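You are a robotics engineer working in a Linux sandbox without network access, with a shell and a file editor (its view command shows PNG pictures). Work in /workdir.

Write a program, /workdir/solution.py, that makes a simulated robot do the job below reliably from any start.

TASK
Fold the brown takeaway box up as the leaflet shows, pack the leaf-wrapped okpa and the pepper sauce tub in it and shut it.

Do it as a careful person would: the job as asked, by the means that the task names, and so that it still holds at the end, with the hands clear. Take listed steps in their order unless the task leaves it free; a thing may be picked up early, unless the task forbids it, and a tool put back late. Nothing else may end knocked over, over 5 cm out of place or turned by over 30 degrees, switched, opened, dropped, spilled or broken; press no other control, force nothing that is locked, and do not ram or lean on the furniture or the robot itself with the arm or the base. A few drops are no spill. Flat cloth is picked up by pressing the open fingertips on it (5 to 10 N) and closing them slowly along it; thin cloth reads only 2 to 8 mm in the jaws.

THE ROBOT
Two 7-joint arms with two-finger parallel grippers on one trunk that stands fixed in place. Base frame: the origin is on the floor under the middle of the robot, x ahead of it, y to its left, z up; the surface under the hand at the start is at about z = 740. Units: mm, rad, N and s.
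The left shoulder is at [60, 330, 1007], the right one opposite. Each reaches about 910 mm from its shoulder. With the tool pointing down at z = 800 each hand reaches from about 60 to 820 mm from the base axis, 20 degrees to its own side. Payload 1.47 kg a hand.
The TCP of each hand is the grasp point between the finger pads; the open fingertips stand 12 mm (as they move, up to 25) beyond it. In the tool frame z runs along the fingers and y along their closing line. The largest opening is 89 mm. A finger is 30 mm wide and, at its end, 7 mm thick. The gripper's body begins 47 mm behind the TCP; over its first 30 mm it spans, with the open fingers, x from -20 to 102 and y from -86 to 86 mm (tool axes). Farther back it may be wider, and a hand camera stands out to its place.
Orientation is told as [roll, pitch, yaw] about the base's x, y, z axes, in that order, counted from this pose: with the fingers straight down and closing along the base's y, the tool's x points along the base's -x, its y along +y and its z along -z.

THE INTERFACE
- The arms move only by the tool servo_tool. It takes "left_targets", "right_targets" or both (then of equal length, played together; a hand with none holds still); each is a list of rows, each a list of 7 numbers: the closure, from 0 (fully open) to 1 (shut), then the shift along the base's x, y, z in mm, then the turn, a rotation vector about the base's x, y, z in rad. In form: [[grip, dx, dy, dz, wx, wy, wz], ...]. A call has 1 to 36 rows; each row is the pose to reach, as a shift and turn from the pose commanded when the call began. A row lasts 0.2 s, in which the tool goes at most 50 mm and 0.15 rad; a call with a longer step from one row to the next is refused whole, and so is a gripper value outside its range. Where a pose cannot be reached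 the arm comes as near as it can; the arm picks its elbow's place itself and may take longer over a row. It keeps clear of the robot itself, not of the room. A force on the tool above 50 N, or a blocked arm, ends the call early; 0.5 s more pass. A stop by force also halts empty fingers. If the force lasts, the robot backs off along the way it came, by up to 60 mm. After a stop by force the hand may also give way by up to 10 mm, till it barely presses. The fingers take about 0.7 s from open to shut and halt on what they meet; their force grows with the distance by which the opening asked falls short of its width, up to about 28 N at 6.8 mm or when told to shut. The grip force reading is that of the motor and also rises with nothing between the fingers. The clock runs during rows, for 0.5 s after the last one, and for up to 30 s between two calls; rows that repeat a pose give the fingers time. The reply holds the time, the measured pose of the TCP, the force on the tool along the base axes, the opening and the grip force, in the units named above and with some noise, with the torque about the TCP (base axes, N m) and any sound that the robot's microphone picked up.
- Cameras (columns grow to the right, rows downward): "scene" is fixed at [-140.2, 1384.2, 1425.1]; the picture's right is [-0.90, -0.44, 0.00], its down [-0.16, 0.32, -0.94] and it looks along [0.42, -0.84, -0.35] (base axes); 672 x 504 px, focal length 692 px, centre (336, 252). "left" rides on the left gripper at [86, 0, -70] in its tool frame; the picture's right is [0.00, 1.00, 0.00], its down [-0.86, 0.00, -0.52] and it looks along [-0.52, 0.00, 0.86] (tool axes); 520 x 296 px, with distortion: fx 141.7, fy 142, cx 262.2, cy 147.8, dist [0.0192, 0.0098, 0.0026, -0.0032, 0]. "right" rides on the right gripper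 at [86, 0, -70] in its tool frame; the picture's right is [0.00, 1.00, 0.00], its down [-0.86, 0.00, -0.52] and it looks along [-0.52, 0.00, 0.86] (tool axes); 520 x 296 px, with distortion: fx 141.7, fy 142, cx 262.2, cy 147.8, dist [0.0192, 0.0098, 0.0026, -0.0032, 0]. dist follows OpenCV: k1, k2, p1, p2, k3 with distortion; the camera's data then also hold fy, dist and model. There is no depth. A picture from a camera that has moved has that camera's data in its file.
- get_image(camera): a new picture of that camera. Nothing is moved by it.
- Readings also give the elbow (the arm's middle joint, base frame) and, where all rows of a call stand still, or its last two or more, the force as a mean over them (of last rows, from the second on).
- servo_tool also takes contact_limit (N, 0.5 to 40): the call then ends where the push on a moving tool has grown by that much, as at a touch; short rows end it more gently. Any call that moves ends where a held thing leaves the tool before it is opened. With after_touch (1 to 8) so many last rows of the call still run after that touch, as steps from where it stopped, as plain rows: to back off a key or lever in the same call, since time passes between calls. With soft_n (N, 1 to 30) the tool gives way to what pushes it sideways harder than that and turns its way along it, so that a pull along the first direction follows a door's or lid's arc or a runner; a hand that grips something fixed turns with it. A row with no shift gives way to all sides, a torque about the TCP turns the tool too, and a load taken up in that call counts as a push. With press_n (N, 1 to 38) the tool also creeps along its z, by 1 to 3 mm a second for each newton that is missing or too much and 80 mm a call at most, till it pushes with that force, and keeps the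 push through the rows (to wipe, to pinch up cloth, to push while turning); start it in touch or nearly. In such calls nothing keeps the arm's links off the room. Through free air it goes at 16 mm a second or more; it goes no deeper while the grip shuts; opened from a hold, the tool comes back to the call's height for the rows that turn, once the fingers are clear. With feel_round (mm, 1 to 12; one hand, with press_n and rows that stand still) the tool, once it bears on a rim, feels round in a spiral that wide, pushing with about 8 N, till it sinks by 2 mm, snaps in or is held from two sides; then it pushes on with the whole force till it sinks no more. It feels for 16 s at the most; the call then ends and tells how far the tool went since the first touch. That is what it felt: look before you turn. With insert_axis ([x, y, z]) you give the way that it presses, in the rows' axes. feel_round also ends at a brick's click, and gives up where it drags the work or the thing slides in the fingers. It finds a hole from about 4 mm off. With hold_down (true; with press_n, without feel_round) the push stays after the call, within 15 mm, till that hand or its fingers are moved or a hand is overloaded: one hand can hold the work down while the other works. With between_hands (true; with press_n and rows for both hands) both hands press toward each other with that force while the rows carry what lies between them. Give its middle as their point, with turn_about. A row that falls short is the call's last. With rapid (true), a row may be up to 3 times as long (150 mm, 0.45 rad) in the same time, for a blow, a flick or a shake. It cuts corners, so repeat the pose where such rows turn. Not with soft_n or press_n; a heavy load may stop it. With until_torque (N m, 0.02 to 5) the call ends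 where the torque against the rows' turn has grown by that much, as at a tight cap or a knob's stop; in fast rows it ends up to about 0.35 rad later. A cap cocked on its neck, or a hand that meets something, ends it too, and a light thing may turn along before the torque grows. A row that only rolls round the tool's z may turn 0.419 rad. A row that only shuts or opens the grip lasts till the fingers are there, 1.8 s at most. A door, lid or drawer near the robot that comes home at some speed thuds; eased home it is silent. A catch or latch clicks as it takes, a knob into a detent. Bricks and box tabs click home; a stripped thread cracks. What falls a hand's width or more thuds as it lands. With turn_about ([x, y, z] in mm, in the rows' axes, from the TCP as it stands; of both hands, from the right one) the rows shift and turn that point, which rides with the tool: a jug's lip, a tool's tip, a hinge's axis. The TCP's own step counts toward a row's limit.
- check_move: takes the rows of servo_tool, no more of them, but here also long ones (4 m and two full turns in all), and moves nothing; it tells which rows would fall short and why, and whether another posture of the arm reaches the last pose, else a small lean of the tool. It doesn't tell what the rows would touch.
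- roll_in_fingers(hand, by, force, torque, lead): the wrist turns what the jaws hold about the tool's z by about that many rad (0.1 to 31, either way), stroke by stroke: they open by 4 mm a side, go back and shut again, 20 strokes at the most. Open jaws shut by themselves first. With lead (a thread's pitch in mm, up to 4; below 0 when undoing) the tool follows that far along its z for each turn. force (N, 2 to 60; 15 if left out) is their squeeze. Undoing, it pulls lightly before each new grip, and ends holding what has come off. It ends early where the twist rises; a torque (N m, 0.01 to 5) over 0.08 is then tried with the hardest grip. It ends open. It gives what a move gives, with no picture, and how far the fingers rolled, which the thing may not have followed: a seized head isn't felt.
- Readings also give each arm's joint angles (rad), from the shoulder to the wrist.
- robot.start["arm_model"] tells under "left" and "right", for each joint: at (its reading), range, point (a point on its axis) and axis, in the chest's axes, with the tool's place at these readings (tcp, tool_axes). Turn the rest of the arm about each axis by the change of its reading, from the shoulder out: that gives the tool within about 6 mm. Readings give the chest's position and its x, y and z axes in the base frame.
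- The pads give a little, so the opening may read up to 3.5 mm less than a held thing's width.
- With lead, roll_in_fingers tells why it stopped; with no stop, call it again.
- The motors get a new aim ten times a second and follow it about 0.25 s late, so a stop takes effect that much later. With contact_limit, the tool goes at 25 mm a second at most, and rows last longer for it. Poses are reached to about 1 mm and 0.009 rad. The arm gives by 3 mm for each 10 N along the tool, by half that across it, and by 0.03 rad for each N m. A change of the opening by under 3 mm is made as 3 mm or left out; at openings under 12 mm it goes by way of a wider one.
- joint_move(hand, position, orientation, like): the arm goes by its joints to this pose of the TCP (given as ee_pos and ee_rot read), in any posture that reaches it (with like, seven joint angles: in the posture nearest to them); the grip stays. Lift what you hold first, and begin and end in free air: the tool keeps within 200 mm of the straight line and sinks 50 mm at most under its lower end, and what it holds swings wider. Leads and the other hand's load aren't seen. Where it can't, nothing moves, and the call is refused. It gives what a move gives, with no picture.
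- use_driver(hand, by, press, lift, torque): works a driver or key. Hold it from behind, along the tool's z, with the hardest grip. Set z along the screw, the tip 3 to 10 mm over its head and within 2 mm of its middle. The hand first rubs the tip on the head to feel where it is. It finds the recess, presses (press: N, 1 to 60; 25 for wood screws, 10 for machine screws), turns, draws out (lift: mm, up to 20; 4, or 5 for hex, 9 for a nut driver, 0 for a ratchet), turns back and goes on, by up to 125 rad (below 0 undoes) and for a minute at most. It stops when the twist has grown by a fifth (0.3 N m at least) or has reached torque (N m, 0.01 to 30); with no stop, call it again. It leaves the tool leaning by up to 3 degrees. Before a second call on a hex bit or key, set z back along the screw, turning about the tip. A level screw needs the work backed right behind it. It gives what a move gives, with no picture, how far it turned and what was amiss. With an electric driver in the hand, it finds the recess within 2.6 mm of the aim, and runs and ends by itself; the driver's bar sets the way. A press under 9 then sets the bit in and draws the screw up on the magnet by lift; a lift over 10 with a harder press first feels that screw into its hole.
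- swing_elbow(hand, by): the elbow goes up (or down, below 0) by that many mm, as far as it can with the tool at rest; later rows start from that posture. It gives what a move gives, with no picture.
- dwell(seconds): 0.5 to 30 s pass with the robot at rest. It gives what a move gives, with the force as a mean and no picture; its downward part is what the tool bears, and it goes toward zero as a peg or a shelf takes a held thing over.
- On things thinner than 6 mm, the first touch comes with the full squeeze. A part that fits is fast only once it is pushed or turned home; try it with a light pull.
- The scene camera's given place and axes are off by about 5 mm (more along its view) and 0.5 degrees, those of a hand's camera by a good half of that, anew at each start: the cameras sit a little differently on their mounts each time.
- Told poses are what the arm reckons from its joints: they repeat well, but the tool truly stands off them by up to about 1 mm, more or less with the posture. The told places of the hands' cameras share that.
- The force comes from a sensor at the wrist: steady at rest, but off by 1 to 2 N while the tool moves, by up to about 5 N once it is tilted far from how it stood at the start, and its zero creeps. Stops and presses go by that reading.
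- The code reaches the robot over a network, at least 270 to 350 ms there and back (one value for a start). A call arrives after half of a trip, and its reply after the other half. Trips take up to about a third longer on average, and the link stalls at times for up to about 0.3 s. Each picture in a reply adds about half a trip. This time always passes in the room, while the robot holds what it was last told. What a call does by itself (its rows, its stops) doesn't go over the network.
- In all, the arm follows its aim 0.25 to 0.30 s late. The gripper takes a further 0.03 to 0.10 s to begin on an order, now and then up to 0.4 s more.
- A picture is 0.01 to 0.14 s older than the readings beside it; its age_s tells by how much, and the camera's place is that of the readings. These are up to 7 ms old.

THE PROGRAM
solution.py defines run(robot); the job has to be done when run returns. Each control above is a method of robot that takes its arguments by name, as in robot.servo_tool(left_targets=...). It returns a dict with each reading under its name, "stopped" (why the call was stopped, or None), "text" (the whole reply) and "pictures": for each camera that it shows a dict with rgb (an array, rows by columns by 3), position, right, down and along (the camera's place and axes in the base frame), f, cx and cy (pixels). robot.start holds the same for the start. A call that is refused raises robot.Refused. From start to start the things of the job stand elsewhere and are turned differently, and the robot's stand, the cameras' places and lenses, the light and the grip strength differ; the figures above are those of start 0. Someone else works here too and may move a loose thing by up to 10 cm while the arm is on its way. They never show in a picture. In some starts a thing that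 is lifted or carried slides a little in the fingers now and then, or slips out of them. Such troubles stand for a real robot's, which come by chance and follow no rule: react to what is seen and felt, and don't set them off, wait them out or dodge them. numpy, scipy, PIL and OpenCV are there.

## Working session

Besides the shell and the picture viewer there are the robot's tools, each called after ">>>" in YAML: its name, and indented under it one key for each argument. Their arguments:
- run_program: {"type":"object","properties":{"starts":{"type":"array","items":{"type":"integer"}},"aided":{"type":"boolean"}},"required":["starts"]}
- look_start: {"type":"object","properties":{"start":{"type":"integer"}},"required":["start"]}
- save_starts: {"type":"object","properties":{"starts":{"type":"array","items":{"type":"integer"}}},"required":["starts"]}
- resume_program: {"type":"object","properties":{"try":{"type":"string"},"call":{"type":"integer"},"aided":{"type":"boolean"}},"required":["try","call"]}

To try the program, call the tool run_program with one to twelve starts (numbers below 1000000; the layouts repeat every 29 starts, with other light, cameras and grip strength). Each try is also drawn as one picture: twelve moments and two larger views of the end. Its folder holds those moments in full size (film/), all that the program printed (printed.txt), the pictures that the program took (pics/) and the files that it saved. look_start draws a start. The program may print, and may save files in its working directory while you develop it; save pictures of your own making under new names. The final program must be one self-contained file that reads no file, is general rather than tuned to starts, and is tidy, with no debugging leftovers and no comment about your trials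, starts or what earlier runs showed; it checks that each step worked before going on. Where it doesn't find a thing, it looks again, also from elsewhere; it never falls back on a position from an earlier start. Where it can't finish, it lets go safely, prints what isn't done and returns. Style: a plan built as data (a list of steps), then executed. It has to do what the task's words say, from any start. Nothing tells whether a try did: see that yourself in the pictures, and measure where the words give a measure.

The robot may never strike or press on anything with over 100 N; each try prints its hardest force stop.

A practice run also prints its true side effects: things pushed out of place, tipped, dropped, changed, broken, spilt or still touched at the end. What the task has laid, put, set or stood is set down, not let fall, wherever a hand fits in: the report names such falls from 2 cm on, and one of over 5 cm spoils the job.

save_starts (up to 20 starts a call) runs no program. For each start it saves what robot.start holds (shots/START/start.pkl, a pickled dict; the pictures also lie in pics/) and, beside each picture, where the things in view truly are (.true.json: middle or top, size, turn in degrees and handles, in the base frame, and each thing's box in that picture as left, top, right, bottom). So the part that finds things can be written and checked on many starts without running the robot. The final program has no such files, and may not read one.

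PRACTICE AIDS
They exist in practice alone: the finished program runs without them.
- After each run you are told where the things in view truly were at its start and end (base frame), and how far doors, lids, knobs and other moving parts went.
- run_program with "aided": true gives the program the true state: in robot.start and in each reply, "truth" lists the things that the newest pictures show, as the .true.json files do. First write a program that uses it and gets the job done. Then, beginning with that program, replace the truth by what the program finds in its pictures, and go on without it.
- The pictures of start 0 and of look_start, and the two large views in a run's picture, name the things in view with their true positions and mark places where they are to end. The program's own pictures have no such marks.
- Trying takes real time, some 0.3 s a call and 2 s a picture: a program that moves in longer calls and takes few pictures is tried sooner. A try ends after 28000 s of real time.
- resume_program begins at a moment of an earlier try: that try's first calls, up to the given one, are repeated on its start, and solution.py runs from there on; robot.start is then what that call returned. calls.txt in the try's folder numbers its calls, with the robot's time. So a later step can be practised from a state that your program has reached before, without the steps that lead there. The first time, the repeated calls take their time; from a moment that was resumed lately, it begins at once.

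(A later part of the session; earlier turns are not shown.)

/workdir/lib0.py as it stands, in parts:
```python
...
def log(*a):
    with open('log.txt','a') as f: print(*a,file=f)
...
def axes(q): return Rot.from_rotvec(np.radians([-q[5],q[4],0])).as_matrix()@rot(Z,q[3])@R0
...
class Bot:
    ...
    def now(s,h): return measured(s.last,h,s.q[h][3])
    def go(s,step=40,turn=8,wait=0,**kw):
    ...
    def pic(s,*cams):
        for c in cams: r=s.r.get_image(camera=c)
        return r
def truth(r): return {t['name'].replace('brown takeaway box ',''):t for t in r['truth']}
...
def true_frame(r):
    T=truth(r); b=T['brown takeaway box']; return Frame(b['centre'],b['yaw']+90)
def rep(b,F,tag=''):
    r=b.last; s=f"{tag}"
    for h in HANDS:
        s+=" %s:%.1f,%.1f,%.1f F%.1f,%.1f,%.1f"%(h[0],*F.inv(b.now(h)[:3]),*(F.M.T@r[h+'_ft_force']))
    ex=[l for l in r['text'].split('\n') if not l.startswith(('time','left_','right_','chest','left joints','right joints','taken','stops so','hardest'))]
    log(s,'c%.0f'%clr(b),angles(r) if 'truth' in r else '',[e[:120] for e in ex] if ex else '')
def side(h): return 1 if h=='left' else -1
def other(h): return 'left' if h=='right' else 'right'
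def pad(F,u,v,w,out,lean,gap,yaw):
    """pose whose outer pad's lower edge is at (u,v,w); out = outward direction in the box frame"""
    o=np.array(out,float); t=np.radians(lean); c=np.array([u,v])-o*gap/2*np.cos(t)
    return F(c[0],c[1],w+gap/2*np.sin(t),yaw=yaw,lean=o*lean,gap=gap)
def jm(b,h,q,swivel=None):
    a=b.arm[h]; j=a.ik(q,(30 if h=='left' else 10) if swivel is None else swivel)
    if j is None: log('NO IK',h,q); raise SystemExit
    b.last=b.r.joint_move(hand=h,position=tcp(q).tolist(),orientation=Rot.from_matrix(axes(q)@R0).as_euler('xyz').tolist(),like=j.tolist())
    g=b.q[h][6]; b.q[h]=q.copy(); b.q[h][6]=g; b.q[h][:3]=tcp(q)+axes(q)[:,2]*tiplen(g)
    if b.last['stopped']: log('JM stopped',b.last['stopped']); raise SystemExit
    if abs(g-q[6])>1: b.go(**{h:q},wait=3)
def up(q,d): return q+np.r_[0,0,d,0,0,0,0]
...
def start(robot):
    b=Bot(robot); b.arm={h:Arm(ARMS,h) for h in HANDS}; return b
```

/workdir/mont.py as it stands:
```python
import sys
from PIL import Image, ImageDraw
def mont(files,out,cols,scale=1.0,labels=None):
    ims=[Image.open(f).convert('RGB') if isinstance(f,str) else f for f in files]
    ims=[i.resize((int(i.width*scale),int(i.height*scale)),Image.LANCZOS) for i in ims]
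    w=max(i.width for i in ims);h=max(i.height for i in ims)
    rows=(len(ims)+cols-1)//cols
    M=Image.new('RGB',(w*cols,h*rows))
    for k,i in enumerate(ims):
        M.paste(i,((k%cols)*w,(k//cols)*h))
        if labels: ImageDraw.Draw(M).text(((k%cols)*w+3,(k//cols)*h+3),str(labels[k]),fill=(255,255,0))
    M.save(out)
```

```bash
cd /workdir && ./L; ls runs/013_start20 runs/013_start20/film; cat runs/013_start20/calls.txt | head -60; ls start0/pics; ls v
```

```text
/workdir/runs/013_start20/
hold l:-0.5,199.9,200.3 F0.3,0.4,0.2 r:2.7,-44.1,3.2 F-7.9,-3.4,21.4 c236  box=412,224,741,-59,t0 ['head pan, tilt: [0.199, 1.038]']
 down l:-0.4,125.6,2.6 F-2.4,1.4,6.3 r:1.2,-45.2,3.2 F-7.0,-2.0,20.8 c100  box=412,224,741,-59,t0 ['head pan, tilt: [0.199, 1.038]']
 in l:0.5,115.2,2.3 F2.0,15.5,6.7 r:2.0,-46.4,3.4 F-5.8,-3.5,20.7 c90  box=414,223,741,-59,t0 ['head pan, tilt: [0.199, 1.038]']
 arc15 l:-0.1,113.3,12.8 F2.4,11.8,-0.7 r:2.5,-47.4,3.1 F-5.4,-4.5,20.6 c90 LS=12 box=414,222,741,-58,t0 ['head pan, tilt: [0.199, 1.038]']
 arc35 l:-0.6,106.7,28.5 F0.9,9.0,0.4 r:2.7,-47.8,3.1 F-4.9,-5.1,20.5 c81 LS=31 box=415,222,741,-58,t0 ['head pan, tilt: [0.199, 1.038]']
 arc55 l:-0.4,94.6,41.8 F-0.2,0.1,0.1 r:2.8,-47.8,3.1 F-4.4,-4.7,20.1 c69 LS=13 box=415,222,741,-58,t0 ['head pan, tilt: [0.199, 1.038]']
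 upright l:-0.4,70.7,41.2 F0.1,0.6,0.2 r:2.8,-47.7,3.1 F-4.5,-4.6,20.4 c53 LS=13 box=415,222,741,-58,t0 ['head pan, tilt: [0.199, 1.038]']
 over80 l:-0.0,58.6,40.0 F-0.1,0.2,0.3 r:2.9,-47.6,3.1 F-4.2,-4.5,20.1 c45 LS=13 box=415,222,741,-58,t0 ['head pan, tilt: [0.199, 1.038]']
 off l:-0.2,78.9,40.4 F0.3,0.4,-0.4 r:2.9,-47.6,3.2 F-4.2,-4.3,20.3 c65 LS=13 box=415,222,741,-58,t0 ['head pan, tilt: [0.199, 1.038]']
 over74 l:0.3,52.7,40.4 F0.2,0.7,0.4 r:3.1,-47.6,3.2 F-4.0,-4.1,20.2 c40 LS=13 box=415,222,741,-58,t0 ['head pan, tilt: [0.199, 1.038]']
 off l:-0.5,78.6,40.1 F-0.3,0.2,-0.3 r:3.1,-47.5,3.2 F-3.9,-4.1,20.1 c65 LS=13 box=415,222,741,-58,t0 ['head pan, tilt: [0.199, 1.038]']
 over70 l:-0.2,49.2,40.1 F0.0,0.4,0.4 r:3.2,-47.4,3.2 F-3.6,-3.8,20.0 c36 LS=13 box=415,222,741,-58,t0 ['head pan, tilt: [0.199, 1.038]']
 off l:-0.4,78.5,40.3 F0.0,0.2,0.1 r:3.3,-47.3,3.2 F-3.5,-3.7,20.0 c65 LS=13 box=415,222,741,-58,t0 ['head pan, tilt: [0.199, 1.038]']
done l:0.0,79.1,170.0 F-0.1,0.5,0.4 r:-2.7,-46.8,118.5 F0.1,-0.1,-0.4 c66 LS=13 box=414,222,741,-58,t0 ['head pan, tilt: [0.199, 1.038]']
stopped: stopped in row 5 (left hand): the force on the tool passed its limit at 69 N (the readings are from after the stop); the commanded pose is now the measured one
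hold l:1.7,29.7,9.9 F-0.2,-0.8,3.7 r:-6.1,-198.3,199.9 F-0.1,0.3,0.1 c235 LS=13 box=415,221,741,-58,t0 ['head pan, tilt: [0.199, 1.038]', 'stopped in row 5 (left hand): the force on the tool passed its limit at 69 N (the readings are from after the stop); the']
 down l:0.4,31.2,10.9 F-0.1,0.3,0.1 r:0.1,-125.0,2.3 F-1.0,0.4,2.2 c94 LS=13 box=415,221,741,-58,t0 ['head pan, tilt: [0.199, 1.038]']
 in l:0.4,31.2,10.9 F-0.4,0.5,0.4 r:0.2,-110.4,2.4 F0.1,-1.7,2.9 c80 LS=13 box=411,229,742,-59,t0 ['head pan, tilt: [0.199, 1.038]']
 arc15 l:0.5,31.2,10.8 F-0.0,0.7,0.2 r:0.2,-107.8,14.7 F0.1,-0.3,-0.1 c85 LS=13 box=410,231,742,-59,t0 ['head pan, tilt: [0.199, 1.038]']
 arc35 l:0.5,31.2,10.8 F-0.3,0.5,0.2 r:0.4,-102.6,29.6 F0.1,-0.2,-0.2 c88 LS=13 box=410,231,742,-59,t0 ['head pan, tilt: [0.199, 1.038]']
 arc55 l:0.5,31.2,10.8 F-0.1,0.4,0.3 r:0.1,-94.1,42.2 F-0.3,0.2,0.1 c82 LS=13 box=410,231,742,-59,t0 ['head pan, tilt: [0.199, 1.038]']
 upright l:0.5,31.2,10.9 F-0.2,0.7,0.0 r:0.4,-70.7,41.1 F-0.6,-0.1,0.1 c65 LS=13 box=410,231,742,-59,t0 ['head pan, tilt: [0.199, 1.038]']
 over70 l:0.5,31.2,10.8 F0.1,0.6,0.3 r:-0.1,-48.7,40.0 F-0.1,-0.0,-0.1 c45 LS=13 box=410,231,742,-59,t0 ['head pan, tilt: [0.199, 1.038]']
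 off l:0.5,31.2,10.8 F-0.1,0.9,0.3 r:0.5,-78.3,39.5 F-0.2,0.1,-0.2 c73 LS=13 box=410,231,742,-59,t0 ['head pan, tilt: [0.199, 1.038]']
done l:0.1,31.1,141.1 F-0.2,0.0,0.5 r:-0.3,-78.6,169.4 F-0.4,-0.0,0.1 c73 LS=13 box=410,231,742,-59,t0 ['head pan, tilt: [0.199, 1.038]']
runs/013_start20:
calls.txt
film
film.png
log.txt
pics
printed.txt
solution.py

runs/013_start20/film:
00_0s.png
01_13s.png
02_18s.png
03_33s.png
04_39s.png
05_49s.png
06_49s.png
07_61s.png
08_67s.png
09_79s.png
10_85s.png
11_90s.png
1 4.4 s joint_move
2 6.8 s servo_tool
3 10.7 s joint_move
4 13.0 s servo_tool
5 14.5 s servo_tool
6 16.7 s servo_tool
7 18.4 s joint_move
8 20.6 s servo_tool
9 22.5 s servo_tool
10 25.7 s servo_tool
11 27.8 s servo_tool
12 30.3 s servo_tool
13 32.7 s servo_tool
14 34.8 s servo_tool
15 36.7 s servo_tool
16 38.8 s servo_tool
17 41.4 s servo_tool
18 43.8 s servo_tool
19 46.6 s servo_tool
20 49.0 s servo_tool
21 49.3 s get_image
22 49.9 s get_image
23 51.7 s servo_tool
24 53.5 s servo_tool
25 55.2 s joint_move
26 57.7 s joint_move
27 59.8 s servo_tool
28 61.4 s servo_tool
29 63.3 s servo_tool
30 64.8 s joint_move
31 66.8 s servo_tool
32 68.7 s servo_tool
33 71.4 s servo_tool
34 73.5 s servo_tool
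35 76.1 s servo_tool
36 78.6 s servo_tool
37 80.7 s servo_tool
38 83.2 s servo_tool
39 85.5 s servo_tool
40 85.8 s get_image
41 86.3 s get_image
42 88.2 s servo_tool
43 89.9 s servo_tool
000_left.json
000_left.png
000_right.json
000_right.png
000_scene.json
000_scene.png
a.png
m1.png
m2.png
```

View /workdir/shots/21/pics/000_scene.png

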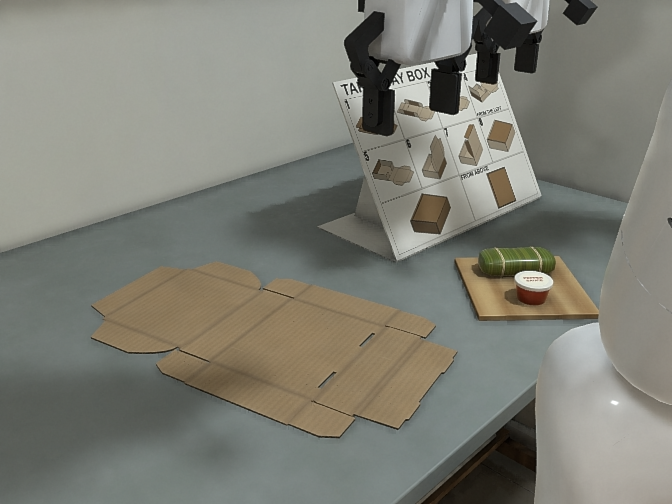

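```bash
cd /workdir && python3 -c "
from mont import *
mont(['runs/013_start20/film/07_61s.png','runs/013_start20/film/08_67s.png'],'v/a.png',2,0.9)"; cat runs/013_start20/printed.txt | head -20; ls runs/013_start20/pics
```

```text
000_left.json
000_left.png
000_right.json
000_right.png
000_scene.json
000_scene.png
029_scene.json
029_scene.png
030_left.json
030_left.png
054_scene.json
054_scene.png
055_right.json
055_right.png
```

View /workdir/v/a.png

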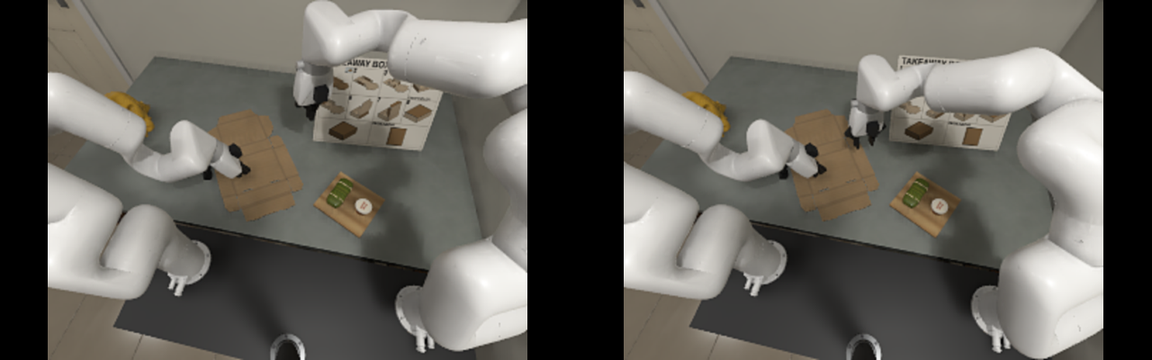

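```bash
cd /workdir
python3 - <<'E'
import re
s=open('/workdir/lib0.py').read()
s=s.replace("'stops so','hardest')","'stops so','hardest','head pan')")
open('/workdir/lib0.py','w').write(s)
E
cat > steps.py <<'E'
def drop(q):
    """how far the lowest fingertip corner lies under the tip point"""
    R=axes(q); return abs(R[2,0])*15+abs(R[2,1])*(q[6]/2+2)
def force(b,h): return np.array(b.last[h+'_ft_force'])
def press(b,h,n):
    f0=force(b,h)[2]; b.go(**{h:up(b.q[h],-9)},step=4,wait=2)
    for i in range(4):
        f=force(b,h)[2]-f0
        if abs(f-n)<3: break
        k=max(1.2,f/max(b.now(h)[2]-b.q[h][2],1)); b.go(**{h:up(b.q[h],-np.clip((n-f)/k,-6,8))},step=4,wait=2)
def hold(b,h,q,n=24):
    q=up(q,drop(q)+2.8); jm(b,h,up(q,110)); b.go(**{h:[up(q,15),up(q,5)]},wait=2); press(b,h,n)
def release(b,h,d=130):
    b.go(**{h:[up(b.q[h],25),up(b.q[h],d)]})
def cs(t): return np.cos(np.radians(t)),np.sin(np.radians(t))
def fold_side(b,h,over):
    s=side(h); F=true_frame(b.last); o=other(h)
    hq=F(0,-45,0,yaw=-180,lean=(0,-28)) if s>0 else F(0,45,0,yaw=180,lean=(0,10))
    hold(b,o,hq); rep(b,F,'hold'); F=true_frame(b.last)
    P=lambda v,w,lean=5: pad(F,0,s*v,w,(0,s),lean,44,180*s)
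    jm(b,h,P(147,90)); b.go(**{h:[P(147,6),P(147,0.5)]},wait=2); rep(b,F,' down')
    b.go(**{h:P(132.5,0.5)},step=2,wait=2); rep(b,F,' in')
    b.go(**{h:[P(91.5+50.2*cs(t)[0]-9,0.5+47*cs(t)[1]) for t in np.arange(2.5,34,2.5)]}); rep(b,F,' arc33')
    b.go(**{h:[P(135,26),P(150,15),P(150,1.5),P(143,1.5)]},step=10,wait=1); rep(b,F,' back')
    arc=lambda t: P(91.5+50.2*cs(t)[0]-np.interp(t,[12,20,35,60],[3,7,7,3]),max(1.5,47*cs(t)[1]-8))
    for a in (32,52):
        b.go(**{h:[arc(t) for t in np.arange(a-20+4,a+1,4)]}); rep(b,F,f' arc{a}')
    b.go(**{h:P(92,34,12)},step=4); rep(b,F,' upright')
    for v in over:
        b.go(**{h:P(v,34,15)},step=4,wait=3); rep(b,F,f' over{v}')
        b.go(**{h:P(106,34,15)},step=6,wait=2); rep(b,F,' off')
    b.pic('scene',h)
    release(b,h); release(b,o); rep(b,F,'done')
E
./B
```

```text
(no output)
```

>>> run_program:
  starts: [20]
  aided: true

```text
start 20: the program ran to its end; ended at 103 s after 47 calls; force stops 0; side effects: none; picture: runs/014_start20/film.png
truly, at the start (base frame, mm): brown takeaway box middle [411.0, 222.0, 741.0], turned -59.0 degrees; leaf-wrapped okpa middle [367.0, -87.0, 765.0], turned -25.0 degrees; brown takeaway box inside top [412.0, 223.0, 743.0], turned -59.0 degrees; pepper sauce tub middle [326.0, -164.0, 764.0], turned -28.0 degrees; serving board middle [347.0, -124.0, 744.0], turned -28.0 degrees; brown takeaway box right front ear middle [383.0, 69.0, 741.0], turned to -0.0 degrees (shut 90.0, open 0.0); box leaflet middle [703.0, -167.0, 873.0], turned -86.0 degrees; brown takeaway box right side middle [471.0, 122.0, 741.0], turned to 0.0 degrees (shut 90.0, open 0.0); brown takeaway box front wall middle [323.0, 170.0, 741.0], turned to -0.0 degrees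 (shut 90.0, open 0.0); brown takeaway box back wall middle [498.0, 275.0, 741.0], turned to -0.0 degrees (shut 90.0, open 0.0); brown takeaway box left side middle [350.0, 322.0, 741.0], turned to 0.0 degrees (shut 90.0, open 0.0); brown takeaway box wall top middle [299.0, 155.0, 741.0], turned to -0.0 degrees (shut 90.0, open 0.0); brown takeaway box left front ear middle [263.0, 269.0, 741.0], turned to -0.0 degrees (shut 90.0, open 0.0); brown takeaway box left back ear middle [437.0, 374.0, 741.0], turned to 0.0 degrees (shut 90.0, open 0.0); brown takeaway box inner wall middle [275.0, 140.0, 741.0], turned to -0.0 degrees (shut 90.0, open 0.0); brown takeaway box right back ear middle [557.0, 175.0, 741.0], turned to 0.0 degrees (shut 90.0, open 0.0)
truly, at the end (base frame, mm): brown takeaway box middle [417.0, 222.0, 741.0], turned -59.0 degrees; leaf-wrapped okpa middle [367.0, -87.0, 765.0], turned -25.0 degrees; brown takeaway box inside top [418.0, 223.0, 743.0], turned -59.0 degrees; pepper sauce tub middle [326.0, -164.0, 764.0], turned -28.0 degrees; brown takeaway box left side middle [363.0, 310.0, 764.0], turned to 64.1 degrees (shut 90.0, open 0.0); brown takeaway box right side middle [471.0, 134.0, 764.0], turned to 61.6 degrees (shut 90.0, open 0.0); brown takeaway box left front ear middle [276.0, 256.0, 764.0], turned to 0.0 degrees (shut 90.0, open 0.0); brown takeaway box left back ear middle [450.0, 362.0, 764.0], turned to 0.1 degrees (shut 90.0, open 0.0); brown takeaway box front wall middle [330.0, 169.0, 742.0], turned to 0.0 degrees (shut 90.0, open 0.0); brown takeaway box back wall middle [503.0, 275.0, 742.0], turned to 0.0 degrees (shut 90.0, open 0.0); brown takeaway box right front ear middle [383.0, 81.0, 764.0], turned to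 0.0 degrees (shut 90.0, open 0.0); brown takeaway box right back ear middle [557.0, 187.0, 763.0], turned to 0.1 degrees (shut 90.0, open 0.0); brown takeaway box wall top middle [306.0, 154.0, 742.0], turned to -0.0 degrees (shut 90.0, open 0.0); brown takeaway box inner wall middle [282.0, 140.0, 742.0], turned to -0.0 degrees (shut 90.0, open 0.0); brown takeaway box lid middle [586.0, 326.0, 742.0], turned to -0.0 degrees (shut 90.0, open 0.0); brown takeaway box left lid wing middle [533.0, 418.0, 742.0], turned to 0.0 degrees (shut 90.0, open 0.0)
truly, parts that move: brown takeaway box right front ear turns from 90 (shut) to 0 (open) degrees: -0 at the start, -0 to -0 on the way, 0 at the end; brown takeaway box right side turns from 90 (shut) to 0 (open) degrees: 0 at the start, 0 to 118.6 on the way, 61.6 at the end; brown takeaway box front wall turns from 90 (shut) to 0 (open) degrees: -0 at the start, -0 to -0 on the way, 0 at the end; brown takeaway box back wall turns from 90 (shut) to 0 (open) degrees: -0 at the start, -0 to 0.1 on the way, 0 at the end; brown takeaway box left side turns from 90 (shut) to 0 (open) degrees: 0 at the start, 0 to 117.7 on the way, 64.1 at the end; brown takeaway box wall top turns from 90 (shut) to 0 (open) degrees: -0 at the start, -0 to -0 on the way, -0 at the end; brown takeaway box left front ear turns from 90 (shut) to 0 (open) degrees: -0 at the start, -0 to -0 on the way, 0 at the end; brown takeaway box left back ear turns from 90 (shut) to 0 (open) degrees: 0 at the start, 0 to 0.1 on the way, 0.1 at the end
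```

```bash
cd /workdir && ./L
```

```text
/workdir/runs/014_start20/
hold l:-0.4,199.8,200.5 F0.4,0.3,-0.1 r:2.4,-44.2,3.3 F-8.5,-3.8,23.3 c236  box=412,224,741,-59,t0 
 down l:-0.6,124.9,2.8 F0.4,0.2,0.2 r:0.9,-45.2,3.3 F-8.1,-2.7,23.0 c100  box=412,224,741,-59,t0 
 in l:0.0,116.1,2.5 F0.8,14.5,4.9 r:1.5,-46.2,3.6 F-6.8,-3.3,22.6 c90  box=413,224,741,-59,t0 
 arc33 l:-0.2,108.0,27.5 F0.8,14.0,2.9 r:2.4,-47.2,3.3 F-6.4,-4.7,22.6 c81 LS=30 box=414,223,741,-58,t0 
 back l:-0.7,121.6,3.9 F0.3,0.1,0.2 r:2.6,-47.2,3.3 F-6.0,-4.2,22.6 c97 LS=8 box=414,223,741,-58,t0 
 arc32 l:-0.9,111.1,18.2 F0.2,14.0,2.6 r:2.7,-47.3,3.3 F-5.9,-4.4,22.4 c86 LS=23 box=414,223,741,-58,t0 
 arc52 l:-0.4,99.7,31.5 F-0.7,10.6,4.5 r:2.9,-48.1,3.4 F-5.3,-5.3,22.4 c74 LS=46 box=415,222,741,-58,t0 
 upright l:0.3,71.4,38.7 F1.3,4.3,0.0 r:2.9,-48.1,3.4 F-5.1,-5.1,22.4 c54 LS=82 box=415,222,741,-58,t0 
 over80 l:0.3,60.3,39.7 F0.5,4.0,-0.1 r:3.0,-48.0,3.4 F-5.1,-4.8,22.3 c46 LS=102 box=415,222,741,-58,t0 
 off l:-0.4,84.8,40.2 F-0.3,0.8,-0.1 r:3.1,-47.9,3.4 F-4.8,-4.7,22.2 c71 LS=66 box=415,222,741,-58,t0 
 over74 l:-0.5,54.0,39.7 F-1.3,3.7,0.2 r:3.2,-47.9,3.4 F-4.5,-4.5,22.1 c40 LS=112 box=415,222,741,-58,t0 
 off l:-0.6,84.3,39.7 F-0.2,0.7,0.1 r:3.2,-47.9,3.4 F-4.3,-4.6,22.0 c71 LS=66 box=415,222,741,-58,t0 
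 over70 l:-0.6,50.0,39.7 F-0.6,3.9,-0.1 r:3.3,-47.8,3.4 F-4.3,-4.3,21.7 c36 LS=118 box=415,222,741,-58,t0 
 off l:-0.2,85.0,40.4 F-0.0,0.4,-0.5 r:3.3,-47.7,3.4 F-4.1,-4.3,21.8 c72 LS=66 box=415,223,741,-58,t0 
done l:-0.4,85.1,169.5 F-0.6,0.2,0.3 r:-2.1,-46.5,119.0 F-0.2,0.3,0.1 c72 LS=64 box=414,222,741,-59,t0 
hold l:0.9,43.5,3.1 F-8.6,7.0,26.1 r:-3.1,-198.6,200.1 F-0.1,0.5,0.3 c172 LS=64 box=415,221,741,-59,t0 
 down l:1.1,44.6,3.2 F-7.1,5.0,23.8 r:0.1,-124.8,2.9 F-0.1,0.2,0.0 c68 LS=64 box=416,221,741,-59,t0 
 in l:1.2,44.6,3.2 F-6.5,4.9,23.1 r:0.1,-118.7,2.4 F-1.1,-8.1,1.2 c62 LS=64 box=416,221,741,-59,t0 
 arc33 l:1.5,44.6,3.2 F-6.1,5.2,23.3 r:0.2,-111.6,26.8 F-1.2,-8.7,0.1 c51 LS=64 RS=29 box=416,222,741,-59,t0 
 back l:1.6,44.7,3.2 F-5.7,4.6,22.6 r:-0.7,-121.5,3.6 F-0.4,0.0,0.2 c65 LS=64 RS=9 box=416,222,741,-59,t0 
 arc32 l:2.0,44.8,3.3 F-5.5,5.3,23.3 r:0.6,-113.9,18.0 F-2.1,-9.0,0.3 c54 LS=64 RS=25 box=417,222,741,-59,t0 
 arc52 l:2.2,45.0,3.3 F-5.0,5.2,22.3 r:0.7,-104.4,32.2 F-2.2,-8.8,3.1 c43 LS=64 RS=45 box=417,222,741,-58,t0 
 upright l:2.3,44.9,3.3 F-4.9,5.0,22.4 r:1.0,-74.9,39.1 F-0.5,-4.6,0.9 c22 LS=64 RS=83 box=417,222,741,-58,t0 
 over70 l:2.3,45.0,3.3 F-4.7,4.8,21.8 r:-0.1,-52.9,39.4 F0.4,-3.8,-0.1 c4 LS=64 RS=119 box=417,222,741,-59,t0 
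 off l:2.4,44.9,3.3 F-4.4,4.5,21.3 r:-0.6,-84.3,39.4 F-0.5,-0.2,0.1 c37 LS=64 RS=71 box=417,222,741,-59,t0 
done l:-0.4,46.5,129.1 F0.0,0.8,0.1 r:0.5,-84.8,168.7 F-0.5,0.1,-0.1 c39 LS=64 RS=62 box=417,222,741,-59,t0 
```

```bash
cd /workdir && cat runs/014_start20/calls.txt | sed -n 12,24p; cat > e.py <<'E'
def run(robot):
    b=start(robot); F=true_frame(b.last); h='left'; s=1
    P=lambda v,w,lean=5: pad(F,0,s*v,w,(0,s),lean,44,180*s)
    b.q[h][6]=44
    rep(b,F,'start')
    b.go(left=P(70,34,15),step=4,wait=2); rep(b,F,'over')
    for t in (2,3,5,10,20):
        b.last=robot.dwell(seconds=t); rep(b,F,f'dwell{t}')
    b.go(left=P(112,34,15),step=6,wait=2); rep(b,F,'off')
    for t in (2,10,20):
        b.last=robot.dwell(seconds=t); b.last=b.pic('left'); rep(b,F,f'dwell{t}')
    b.go(left=P(70,34,15),step=6)
    for v,w in ((63,28),(58,21),(56,15)):
        b.go(left=P(v,w,15),step=4,wait=2); rep(b,F,f'over{v},{w}')
        b.go(left=[P(70,34,15),P(106,34,15)],step=8,wait=2); rep(b,F,'off')
        b.go(left=P(70,34,15),step=8)
E
./B
```

```text
12 28.8 s servo_tool
13 32.3 s servo_tool
14 34.8 s servo_tool
15 36.7 s servo_tool
16 39.1 s servo_tool
17 41.9 s servo_tool
18 44.1 s servo_tool
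19 46.5 s servo_tool
20 49.6 s servo_tool
21 52.1 s servo_tool
22 55.6 s servo_tool
23 58.4 s servo_tool
24 58.9 s get_image
```

>>> resume_program:
  try: "014_start20"
  call: 16
  aided: true

```text
start 20: the program crashed; ended at 94 s after 9 calls; force stops 0; side effects: order box is still touched; picture: runs/015_start20/film.png
truly, at the start (base frame, mm): brown takeaway box middle [411.0, 222.0, 741.0], turned -59.0 degrees; leaf-wrapped okpa middle [367.0, -87.0, 765.0], turned -25.0 degrees; brown takeaway box inside top [412.0, 223.0, 743.0], turned -59.0 degrees; pepper sauce tub middle [326.0, -164.0, 764.0], turned -28.0 degrees; serving board middle [347.0, -124.0, 744.0], turned -28.0 degrees; brown takeaway box right front ear middle [383.0, 69.0, 741.0], turned to -0.0 degrees (shut 90.0, open 0.0); box leaflet middle [703.0, -167.0, 873.0], turned -86.0 degrees; brown takeaway box right side middle [471.0, 122.0, 741.0], turned to 0.0 degrees (shut 90.0, open 0.0); brown takeaway box front wall middle [323.0, 170.0, 741.0], turned to -0.0 degrees (shut 90.0, open 0.0); brown takeaway box back wall middle [498.0, 275.0, 741.0], turned to -0.0 degrees (shut 90.0, open 0.0); brown takeaway box left side middle [350.0, 322.0, 741.0], turned to 0.0 degrees (shut 90.0, open 0.0); brown takeaway box wall top middle [299.0, 155.0, 741.0], turned to -0.0 degrees (shut 90.0, open 0.0); brown takeaway box left front ear middle [263.0, 269.0, 741.0], turned to -0.0 degrees (shut 90.0, open 0.0); brown takeaway box left back ear middle [437.0, 374.0, 741.0], turned to 0.0 degrees (shut 90.0, open 0.0); brown takeaway box inner wall middle [275.0, 140.0, 741.0], turned to -0.0 degrees (shut 90.0, open 0.0); brown takeaway box right back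 ear middle [557.0, 175.0, 741.0], turned to 0.0 degrees (shut 90.0, open 0.0)
truly, at the end (base frame, mm): brown takeaway box middle [415.0, 223.0, 741.0], turned -58.0 degrees; leaf-wrapped okpa middle [367.0, -87.0, 765.0], turned -25.0 degrees; brown takeaway box inside top [417.0, 224.0, 743.0], turned -58.0 degrees; pepper sauce tub middle [326.0, -164.0, 764.0], turned -28.0 degrees; brown takeaway box left side middle [364.0, 306.0, 766.0], turned to 75.8 degrees (shut 90.0, open 0.0); brown takeaway box right side middle [476.0, 123.0, 742.0], turned to 0.1 degrees (shut 90.0, open 0.0); brown takeaway box left front ear middle [277.0, 252.0, 766.0], turned to 0.0 degrees (shut 90.0, open 0.0); brown takeaway box left back ear middle [450.0, 359.0, 766.0], turned to 0.1 degrees (shut 90.0, open 0.0); brown takeaway box back wall middle [502.0, 276.0, 741.0], turned to 0.1 degrees (shut 90.0, open 0.0); brown takeaway box front wall middle [328.0, 170.0, 742.0], turned to 0.0 degrees (shut 90.0, open 0.0); brown takeaway box right back ear middle [562.0, 176.0, 742.0], turned to 0.1 degrees (shut 90.0, open 0.0); brown takeaway box right front ear middle [389.0, 70.0, 742.0], turned to 0.0 degrees (shut 90.0, open 0.0); brown takeaway box wall top middle [304.0, 155.0, 742.0], turned to -0.0 degrees (shut 90.0, open 0.0); brown takeaway box inner wall middle [280.0, 140.0, 742.0], turned to -0.0 degrees (shut 90.0, open 0.0); brown takeaway box lid middle [584.0, 326.0, 742.0], turned to -0.0 degrees (shut 90.0, open 0.0); brown takeaway box right lid wing middle [642.0, 238.0, 742.0], turned to 0.0 degrees (shut 90.0, open 0.0)
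truly, parts that move: brown takeaway box right front ear turns from 90 (shut) to 0 (open) degrees: -0 at the start, -0 to -0 on the way, 0 at the end; brown takeaway box right side turns from 90 (shut) to 0 (open) degrees: 0 at the start, 0 to 0.1 on the way, 0.1 at the end; brown takeaway box front wall turns from 90 (shut) to 0 (open) degrees: -0 at the start, -0 to -0 on the way, 0 at the end; brown takeaway box back wall turns from 90 (shut) to 0 (open) degrees: -0 at the start, -0 to 0.1 on the way, 0.1 at the end; brown takeaway box left side turns from 90 (shut) to 0 (open) degrees: 0 at the start, 0 to 127.8 on the way, 75.8 at the end; brown takeaway box wall top turns from 90 (shut) to 0 (open) degrees: -0 at the start, -0 to -0 on the way, -0 at the end; brown takeaway box left front ear turns from 90 (shut) to 0 (open) degrees: -0 at the start, -0 to -0 on the way, 0 at the end; brown takeaway box left back ear turns from 90 (shut) to 0 (open) degrees: 0 at the start, 0 to 0.1 on the way, 0.1 at the end
Traceback (most recent call last):
  File "solution.py", line 194, in run
    b.last=robot.dwell(seconds=t); b.last=b.pic('left'); rep(b,F,f'dwell{t}')
                                                         ~~~^^^^^^^^^^^^^^^^^
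  File "solution.py", line 81, in rep
    s+=" %s:%.1f,%.1f,%.1f F%.1f,%.1f,%.1f"%(h[0],*F.inv(b.now(h)[:3]),*(F.M.T@r[h+'_ft_force']))
                                                         ~~~~~^^^
  File "solution.py", line 28, in now
    def now(s,h): return measured(s.last,h,s.q[h][3])
                         ~~~~~~~~^^^^^^^^^^^^^^^^^^^^
  File "solution.py", line 17, in measured
    R=rpy2R(r[h+'_ee_rot']); up=-R[:,2]; t=np.arccos(np.clip(up[2],-1,1)); lean=np.degrees(t)*up[:2]/max(np.linalg.norm(up[:2]),1e-9)
            ~^^^^^^^^^^^^^
KeyError: 'left_ee_rot'
```

```bash
cd /workdir && ./L
```

```text
/workdir/runs/015_start20/
start l:-0.1,102.9,31.4 F-0.6,10.6,4.5 r:0.7,-44.8,3.2 F-5.4,-5.2,22.4 c74 LS=46 box=415,222,741,-58,t0 
over l:-0.2,46.3,39.2 F-0.6,4.0,1.0 r:0.8,-44.7,3.2 F-5.3,-4.8,22.2 c30 LS=127 box=415,222,741,-58,t0 
dwell2 l:-0.2,46.3,39.1 F-0.8,3.9,0.7 r:0.9,-44.6,3.2 F-4.9,-4.7,22.3 c30 LS=128 box=415,222,741,-58,t0 
dwell3 l:-0.0,46.2,39.1 F-0.5,3.7,0.6 r:1.1,-44.6,3.2 F-4.6,-4.4,22.1 c30 LS=128 box=415,222,741,-58,t0 
dwell5 l:0.1,46.2,39.1 F-0.1,4.1,0.6 r:1.2,-44.6,3.2 F-4.4,-4.3,22.0 c30 LS=128 box=415,222,741,-58,t0 
dwell10 l:0.2,46.1,39.2 F0.6,3.9,0.6 r:1.1,-44.5,3.4 F-4.1,-4.1,21.9 c30 LS=128 box=415,223,741,-58,t0 
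dwell20 l:0.3,46.2,39.2 F0.4,3.7,0.5 r:1.4,-44.3,3.4 F-3.4,-4.0,21.1 c30 LS=128 box=415,223,741,-58,t0 
off l:-0.5,87.9,39.8 F0.1,0.3,-0.3 r:1.5,-44.4,3.4 F-3.3,-3.8,21.1 c71 LS=76 box=415,223,741,-58,t0 
```

```bash
cd /workdir && cat > e.py <<'E'
def run(robot):
    b=start(robot); F=true_frame(b.last); h='left'; s=1
    P=lambda v,w,lean=5: pad(F,0,s*v,w,(0,s),lean,44,180*s)
    b.q[h][6]=44
    b.go(left=P(70,34,15),step=4,wait=2); rep(b,F,'over')
    A=lambda t: P(91.5+40*cs(t)[0]+1.4*cs(t)[1],1.4+40*cs(t)[1]-1.4*cs(t)[0],15)
    for t in (135,145,155,165):
        b.go(left=[A(a) for a in range(120,t+1,5)],wait=2); rep(b,F,f'over{t}')
        b.go(left=[A(a) for a in range(t,69,-10)],step=8,wait=2); rep(b,F,'off')
        if t==155:
            for k in range(2): b.last=robot.dwell(seconds=20); rep(b,F,'dwell')
        b.go(left=[A(a) for a in range(80,121,10)],step=8)
    b.go(left=[A(a) for a in range(120,69,-10)],step=8,wait=2); rep(b,F,'off')
E
./B
```

```text
(no output)
```

>>> resume_program:
  try: "014_start20"
  call: 16
  aided: true

```text
start 20: the program ran to its end; ended at 118 s after 16 calls; force stops 0; side effects: order box is still touched; picture: runs/016_start20/film.png
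truly, at the start (base frame, mm): brown takeaway box middle [411.0, 222.0, 741.0], turned -59.0 degrees; leaf-wrapped okpa middle [367.0, -87.0, 765.0], turned -25.0 degrees; brown takeaway box inside top [412.0, 223.0, 743.0], turned -59.0 degrees; pepper sauce tub middle [326.0, -164.0, 764.0], turned -28.0 degrees; serving board middle [347.0, -124.0, 744.0], turned -28.0 degrees; brown takeaway box right front ear middle [383.0, 69.0, 741.0], turned to -0.0 degrees (shut 90.0, open 0.0); box leaflet middle [703.0, -167.0, 873.0], turned -86.0 degrees; brown takeaway box right side middle [471.0, 122.0, 741.0], turned to 0.0 degrees (shut 90.0, open 0.0); brown takeaway box front wall middle [323.0, 170.0, 741.0], turned to -0.0 degrees (shut 90.0, open 0.0); brown takeaway box back wall middle [498.0, 275.0, 741.0], turned to -0.0 degrees (shut 90.0, open 0.0); brown takeaway box left side middle [350.0, 322.0, 741.0], turned to 0.0 degrees (shut 90.0, open 0.0); brown takeaway box wall top middle [299.0, 155.0, 741.0], turned to -0.0 degrees (shut 90.0, open 0.0); brown takeaway box left front ear middle [263.0, 269.0, 741.0], turned to -0.0 degrees (shut 90.0, open 0.0); brown takeaway box left back ear middle [437.0, 374.0, 741.0], turned to 0.0 degrees (shut 90.0, open 0.0); brown takeaway box inner wall middle [275.0, 140.0, 741.0], turned to -0.0 degrees (shut 90.0, open 0.0); brown takeaway box right back ear middle [557.0, 175.0, 741.0], turned to 0.0 degrees (shut 90.0, open 0.0)
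truly, at the end (base frame, mm): brown takeaway box middle [415.0, 223.0, 741.0], turned -59.0 degrees; leaf-wrapped okpa middle [367.0, -87.0, 765.0], turned -25.0 degrees; brown takeaway box inside top [417.0, 224.0, 743.0], turned -59.0 degrees; pepper sauce tub middle [326.0, -164.0, 764.0], turned -28.0 degrees; brown takeaway box left side middle [368.0, 301.0, 767.0], turned to 90.8 degrees (shut 90.0, open 0.0); brown takeaway box right side middle [476.0, 124.0, 742.0], turned to 0.1 degrees (shut 90.0, open 0.0); brown takeaway box left front ear middle [276.0, 266.0, 767.0], turned to -38.5 degrees (shut 90.0, open 0.0); brown takeaway box left back ear middle [440.0, 366.0, 767.0], turned to -38.5 degrees (shut 90.0, open 0.0); brown takeaway box back wall middle [502.0, 276.0, 741.0], turned to 0.1 degrees (shut 90.0, open 0.0); brown takeaway box front wall middle [329.0, 170.0, 741.0], turned to 0.0 degrees (shut 90.0, open 0.0); brown takeaway box right back ear middle [562.0, 177.0, 742.0], turned to 0.1 degrees (shut 90.0, open 0.0); brown takeaway box right front ear middle [389.0, 70.0, 742.0], turned to 0.0 degrees (shut 90.0, open 0.0); brown takeaway box wall top middle [304.0, 155.0, 742.0], turned to -0.0 degrees (shut 90.0, open 0.0); brown takeaway box inner wall middle [281.0, 141.0, 742.0], turned to -0.0 degrees (shut 90.0, open 0.0); brown takeaway box lid middle [584.0, 327.0, 742.0], turned to -0.1 degrees (shut 90.0, open 0.0); brown takeaway box right lid wing middle [643.0, 238.0, 742.0], turned to 0.0 degrees (shut 90.0, open 0.0)
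truly, parts that move: brown takeaway box right front ear turns from 90 (shut) to 0 (open) degrees: -0 at the start, -0 to -0 on the way, 0 at the end; brown takeaway box right side turns from 90 (shut) to 0 (open) degrees: 0 at the start, 0 to 0.1 on the way, 0.1 at the end; brown takeaway box front wall turns from 90 (shut) to 0 (open) degrees: -0 at the start, -0 to -0 on the way, 0 at the end; brown takeaway box back wall turns from 90 (shut) to 0 (open) degrees: -0 at the start, -0 to 0.1 on the way, 0.1 at the end; brown takeaway box left side turns from 90 (shut) to 0 (open) degrees: 0 at the start, 0 to 161 on the way, 90.8 at the end; brown takeaway box wall top turns from 90 (shut) to 0 (open) degrees: -0 at the start, -0 to -0 on the way, -0 at the end; brown takeaway box left front ear turns from 90 (shut) to 0 (open) degrees: -0 at the start, -78.1 to -0 on the way, -38.5 at the end; brown takeaway box left back ear turns from 90 (shut) to 0 (open) degrees: 0 at the start, -78.1 to 0.1 on the way, -38.5 at the end
```

```bash
cd /workdir && ./L
```

```text
/workdir/runs/016_start20/
over l:-0.3,46.3,39.2 F-0.6,4.1,0.8 r:0.8,-44.7,3.2 F-4.9,-4.7,22.2 c30 LS=128 box=415,222,741,-58,t0 
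over135 l:-0.1,40.9,36.8 F-1.0,4.9,3.1 r:0.9,-44.7,3.2 F-4.9,-4.7,22.1 c24 LBE=-2 LFE=-2 LS=136 box=415,222,741,-58,t0 
off l:-0.2,79.1,45.1 F-0.6,0.6,-0.2 r:1.0,-44.7,3.2 F-4.6,-4.5,22.0 c63 LS=78 box=415,222,741,-58,t0 
over145 l:0.3,36.6,32.7 F-2.8,8.1,8.5 r:1.1,-44.5,3.2 F-4.2,-4.2,21.6 c19 LBE=-18 LFE=-18 LS=143 box=415,222,741,-58,t0 
off l:0.2,78.7,45.3 F-0.2,0.2,0.1 r:1.3,-44.5,3.2 F-4.3,-4.3,21.9 c63 LBE=-5 LFE=-5 LS=80 box=415,222,741,-58,t0 
over155 l:-0.1,32.6,27.1 F-3.3,6.1,10.4 r:1.3,-44.5,3.2 F-3.4,-4.0,21.4 c16 LBE=-50 LFE=-50 LS=153 box=415,223,741,-58,t0 
off l:-0.0,77.9,45.1 F0.2,0.1,0.1 r:1.4,-44.4,3.4 F-3.8,-4.1,21.8 c63 LBE=-25 LFE=-25 LS=86 box=415,223,741,-58,t0 
dwell l:0.0,78.0,45.1 F0.1,0.0,0.3 r:1.8,-44.0,3.4 F-3.2,-3.4,21.0 c62 LBE=-25 LFE=-25 LS=86 box=415,223,741,-58,t0 
dwell l:0.0,78.0,45.1 F-0.1,-0.0,-0.1 r:1.9,-43.7,3.6 F-2.4,-3.0,20.6 c62 LBE=-25 LFE=-25 LS=86 box=415,223,741,-59,t0 
over165 l:0.2,31.7,21.2 F-5.7,12.8,18.5 r:2.0,-43.6,3.6 F-1.8,-2.9,20.1 c15 LBE=-78 LFE=-78 LS=161 box=415,223,741,-59,t0 
off l:-0.3,78.5,45.7 F0.4,0.2,-0.2 r:2.1,-43.6,3.6 F-2.4,-3.0,20.6 c62 LBE=-38 LFE=-38 LS=91 box=415,223,741,-59,t0 
off l:-0.2,81.8,43.8 F0.2,0.7,0.0 r:2.1,-43.5,3.6 F-2.4,-2.9,20.5 c66 LBE=-38 LFE=-38 LS=91 box=415,223,741,-59,t0 
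```

```bash
cd /workdir
cat > e.py <<'E'
def run(robot):
    b=start(robot); F=true_frame(b.last); h='left'; s=1
    P=lambda v,w,lean=5: pad(F,0,s*v,w,(0,s),lean,44,180*s)
    b.q[h][6]=44
    for t in (0,0,0,5,10,20,30,60,60):
        b.go(left=P(70,34,15),step=8,wait=1); rep(b,F,'over')
        while t>0: b.last=robot.dwell(seconds=min(t,30)); t-=30
        b.go(left=P(112,34,15),step=8,wait=1); log(truth(b.last)['left side']['now'],b.last['time'])
E
./B
```

```text
(no output)
```

>>> resume_program:
  try: "014_start20"
  call: 16
  aided: true

```text
start 20: the program ran to its end; ended at 273 s after 26 calls; force stops 0; side effects: order box is still touched; picture: runs/017_start20/film.png
truly, at the start (base frame, mm): brown takeaway box middle [411.0, 222.0, 741.0], turned -59.0 degrees; leaf-wrapped okpa middle [367.0, -87.0, 765.0], turned -25.0 degrees; brown takeaway box inside top [412.0, 223.0, 743.0], turned -59.0 degrees; pepper sauce tub middle [326.0, -164.0, 764.0], turned -28.0 degrees; serving board middle [347.0, -124.0, 744.0], turned -28.0 degrees; brown takeaway box right front ear middle [383.0, 69.0, 741.0], turned to -0.0 degrees (shut 90.0, open 0.0); box leaflet middle [703.0, -167.0, 873.0], turned -86.0 degrees; brown takeaway box right side middle [471.0, 122.0, 741.0], turned to 0.0 degrees (shut 90.0, open 0.0); brown takeaway box front wall middle [323.0, 170.0, 741.0], turned to -0.0 degrees (shut 90.0, open 0.0); brown takeaway box back wall middle [498.0, 275.0, 741.0], turned to -0.0 degrees (shut 90.0, open 0.0); brown takeaway box left side middle [350.0, 322.0, 741.0], turned to 0.0 degrees (shut 90.0, open 0.0); brown takeaway box wall top middle [299.0, 155.0, 741.0], turned to -0.0 degrees (shut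 90.0, open 0.0); brown takeaway box left front ear middle [263.0, 269.0, 741.0], turned to -0.0 degrees (shut 90.0, open 0.0); brown takeaway box left back ear middle [437.0, 374.0, 741.0], turned to 0.0 degrees (shut 90.0, open 0.0); brown takeaway box inner wall middle [275.0, 140.0, 741.0], turned to -0.0 degrees (shut 90.0, open 0.0); brown takeaway box right back ear middle [557.0, 175.0, 741.0], turned to 0.0 degrees (shut 90.0, open 0.0)
truly, at the end (base frame, mm): brown takeaway box middle [415.0, 223.0, 741.0], turned -58.0 degrees; leaf-wrapped okpa middle [367.0, -87.0, 765.0], turned -25.0 degrees; brown takeaway box inside top [417.0, 224.0, 743.0], turned -58.0 degrees; pepper sauce tub middle [326.0, -164.0, 764.0], turned -28.0 degrees; brown takeaway box left side middle [364.0, 306.0, 766.0], turned to 76.1 degrees (shut 90.0, open 0.0); brown takeaway box right side middle [477.0, 124.0, 742.0], turned to 0.1 degrees (shut 90.0, open 0.0); brown takeaway box left front ear middle [277.0, 253.0, 766.0], turned to 0.0 degrees (shut 90.0, open 0.0); brown takeaway box left back ear middle [451.0, 359.0, 766.0], turned to 0.1 degrees (shut 90.0, open 0.0); brown takeaway box back wall middle [502.0, 277.0, 741.0], turned to 0.1 degrees (shut 90.0, open 0.0); brown takeaway box front wall middle [329.0, 170.0, 742.0], turned to 0.0 degrees (shut 90.0, open 0.0); brown takeaway box right back ear middle [563.0, 177.0, 742.0], turned to 0.1 degrees (shut 90.0, open 0.0); brown takeaway box right front ear middle [389.0, 70.0, 742.0], turned to 0.0 degrees (shut 90.0, open 0.0); brown takeaway box wall top middle [305.0, 155.0, 742.0], turned to -0.0 degrees (shut 90.0, open 0.0); brown takeaway box inner wall middle [281.0, 141.0, 742.0], turned to -0.0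 degrees (shut 90.0, open 0.0); brown takeaway box lid middle [584.0, 327.0, 742.0], turned to -0.0 degrees (shut 90.0, open 0.0); brown takeaway box right lid wing middle [643.0, 238.0, 742.0], turned to 0.0 degrees (shut 90.0, open 0.0)
truly, parts that move: brown takeaway box right front ear turns from 90 (shut) to 0 (open) degrees: -0 at the start, -0 to -0 on the way, 0 at the end; brown takeaway box right side turns from 90 (shut) to 0 (open) degrees: 0 at the start, 0 to 0.1 on the way, 0.1 at the end; brown takeaway box front wall turns from 90 (shut) to 0 (open) degrees: -0 at the start, -0 to -0 on the way, 0 at the end; brown takeaway box back wall turns from 90 (shut) to 0 (open) degrees: -0 at the start, -0 to 0.1 on the way, 0.1 at the end; brown takeaway box left side turns from 90 (shut) to 0 (open) degrees: 0 at the start, 0 to 128.7 on the way, 76.1 at the end; brown takeaway box wall top turns from 90 (shut) to 0 (open) degrees: -0 at the start, -0 to -0 on the way, -0 at the end; brown takeaway box left front ear turns from 90 (shut) to 0 (open) degrees: -0 at the start, -0 to -0 on the way, 0 at the end; brown takeaway box left back ear turns from 90 (shut) to 0 (open) degrees: 0 at the start, 0 to 0.1 on the way, 0.1 at the end
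```

```bash
cd /workdir && ./L | cut -c1-110
```

```text
/workdir/runs/017_start20/
over l:0.1,47.1,39.0 F-1.0,3.9,1.2 r:0.8,-44.7,3.2 F-5.2,-4.9,22.2 c31 LS=127 box=415,222,741,-58,t0 
66.9 43.9
over l:0.0,45.7,39.2 F-0.5,3.9,0.2 r:0.9,-44.6,3.2 F-4.7,-4.6,22.1 c29 LS=128 box=415,222,741,-58,t0 
68.8 48.5
over l:-0.0,45.9,39.9 F-0.3,3.5,0.2 r:1.1,-44.5,3.2 F-4.4,-4.2,21.9 c30 LS=128 box=415,222,741,-58,t0 
71.0 53.0
over l:0.2,45.7,39.4 F-0.8,3.1,0.7 r:1.1,-44.4,3.3 F-4.2,-4.3,21.9 c30 LS=128 box=415,223,741,-58,t0 
75.3 63.6
over l:-0.0,45.6,39.7 F-0.9,3.1,1.2 r:1.3,-44.3,3.3 F-3.6,-3.8,21.3 c28 LS=128 box=415,223,741,-58,t0 
76.1 79.1
over l:0.3,46.1,40.2 F-0.8,3.3,0.4 r:1.5,-44.2,3.3 F-3.2,-3.8,21.1 c29 LS=128 box=415,223,741,-58,t0 
76.1 104.5
over l:0.3,45.5,39.5 F-0.7,3.5,0.4 r:1.8,-43.9,3.3 F-2.5,-3.2,20.6 c28 LS=129 box=415,223,741,-58,t0 
76.1 140.1
over l:-0.4,45.8,39.4 F-0.6,3.1,0.5 r:1.9,-43.7,3.3 F-2.2,-2.8,20.3 c29 LS=128 box=415,223,741,-58,t0 
76.1 206.5
over l:0.3,46.0,39.6 F-0.7,3.5,0.7 r:2.2,-43.6,3.6 F-1.9,-2.2,19.9 c29 LS=128 box=415,223,741,-58,t0 
76.1 272.8
```

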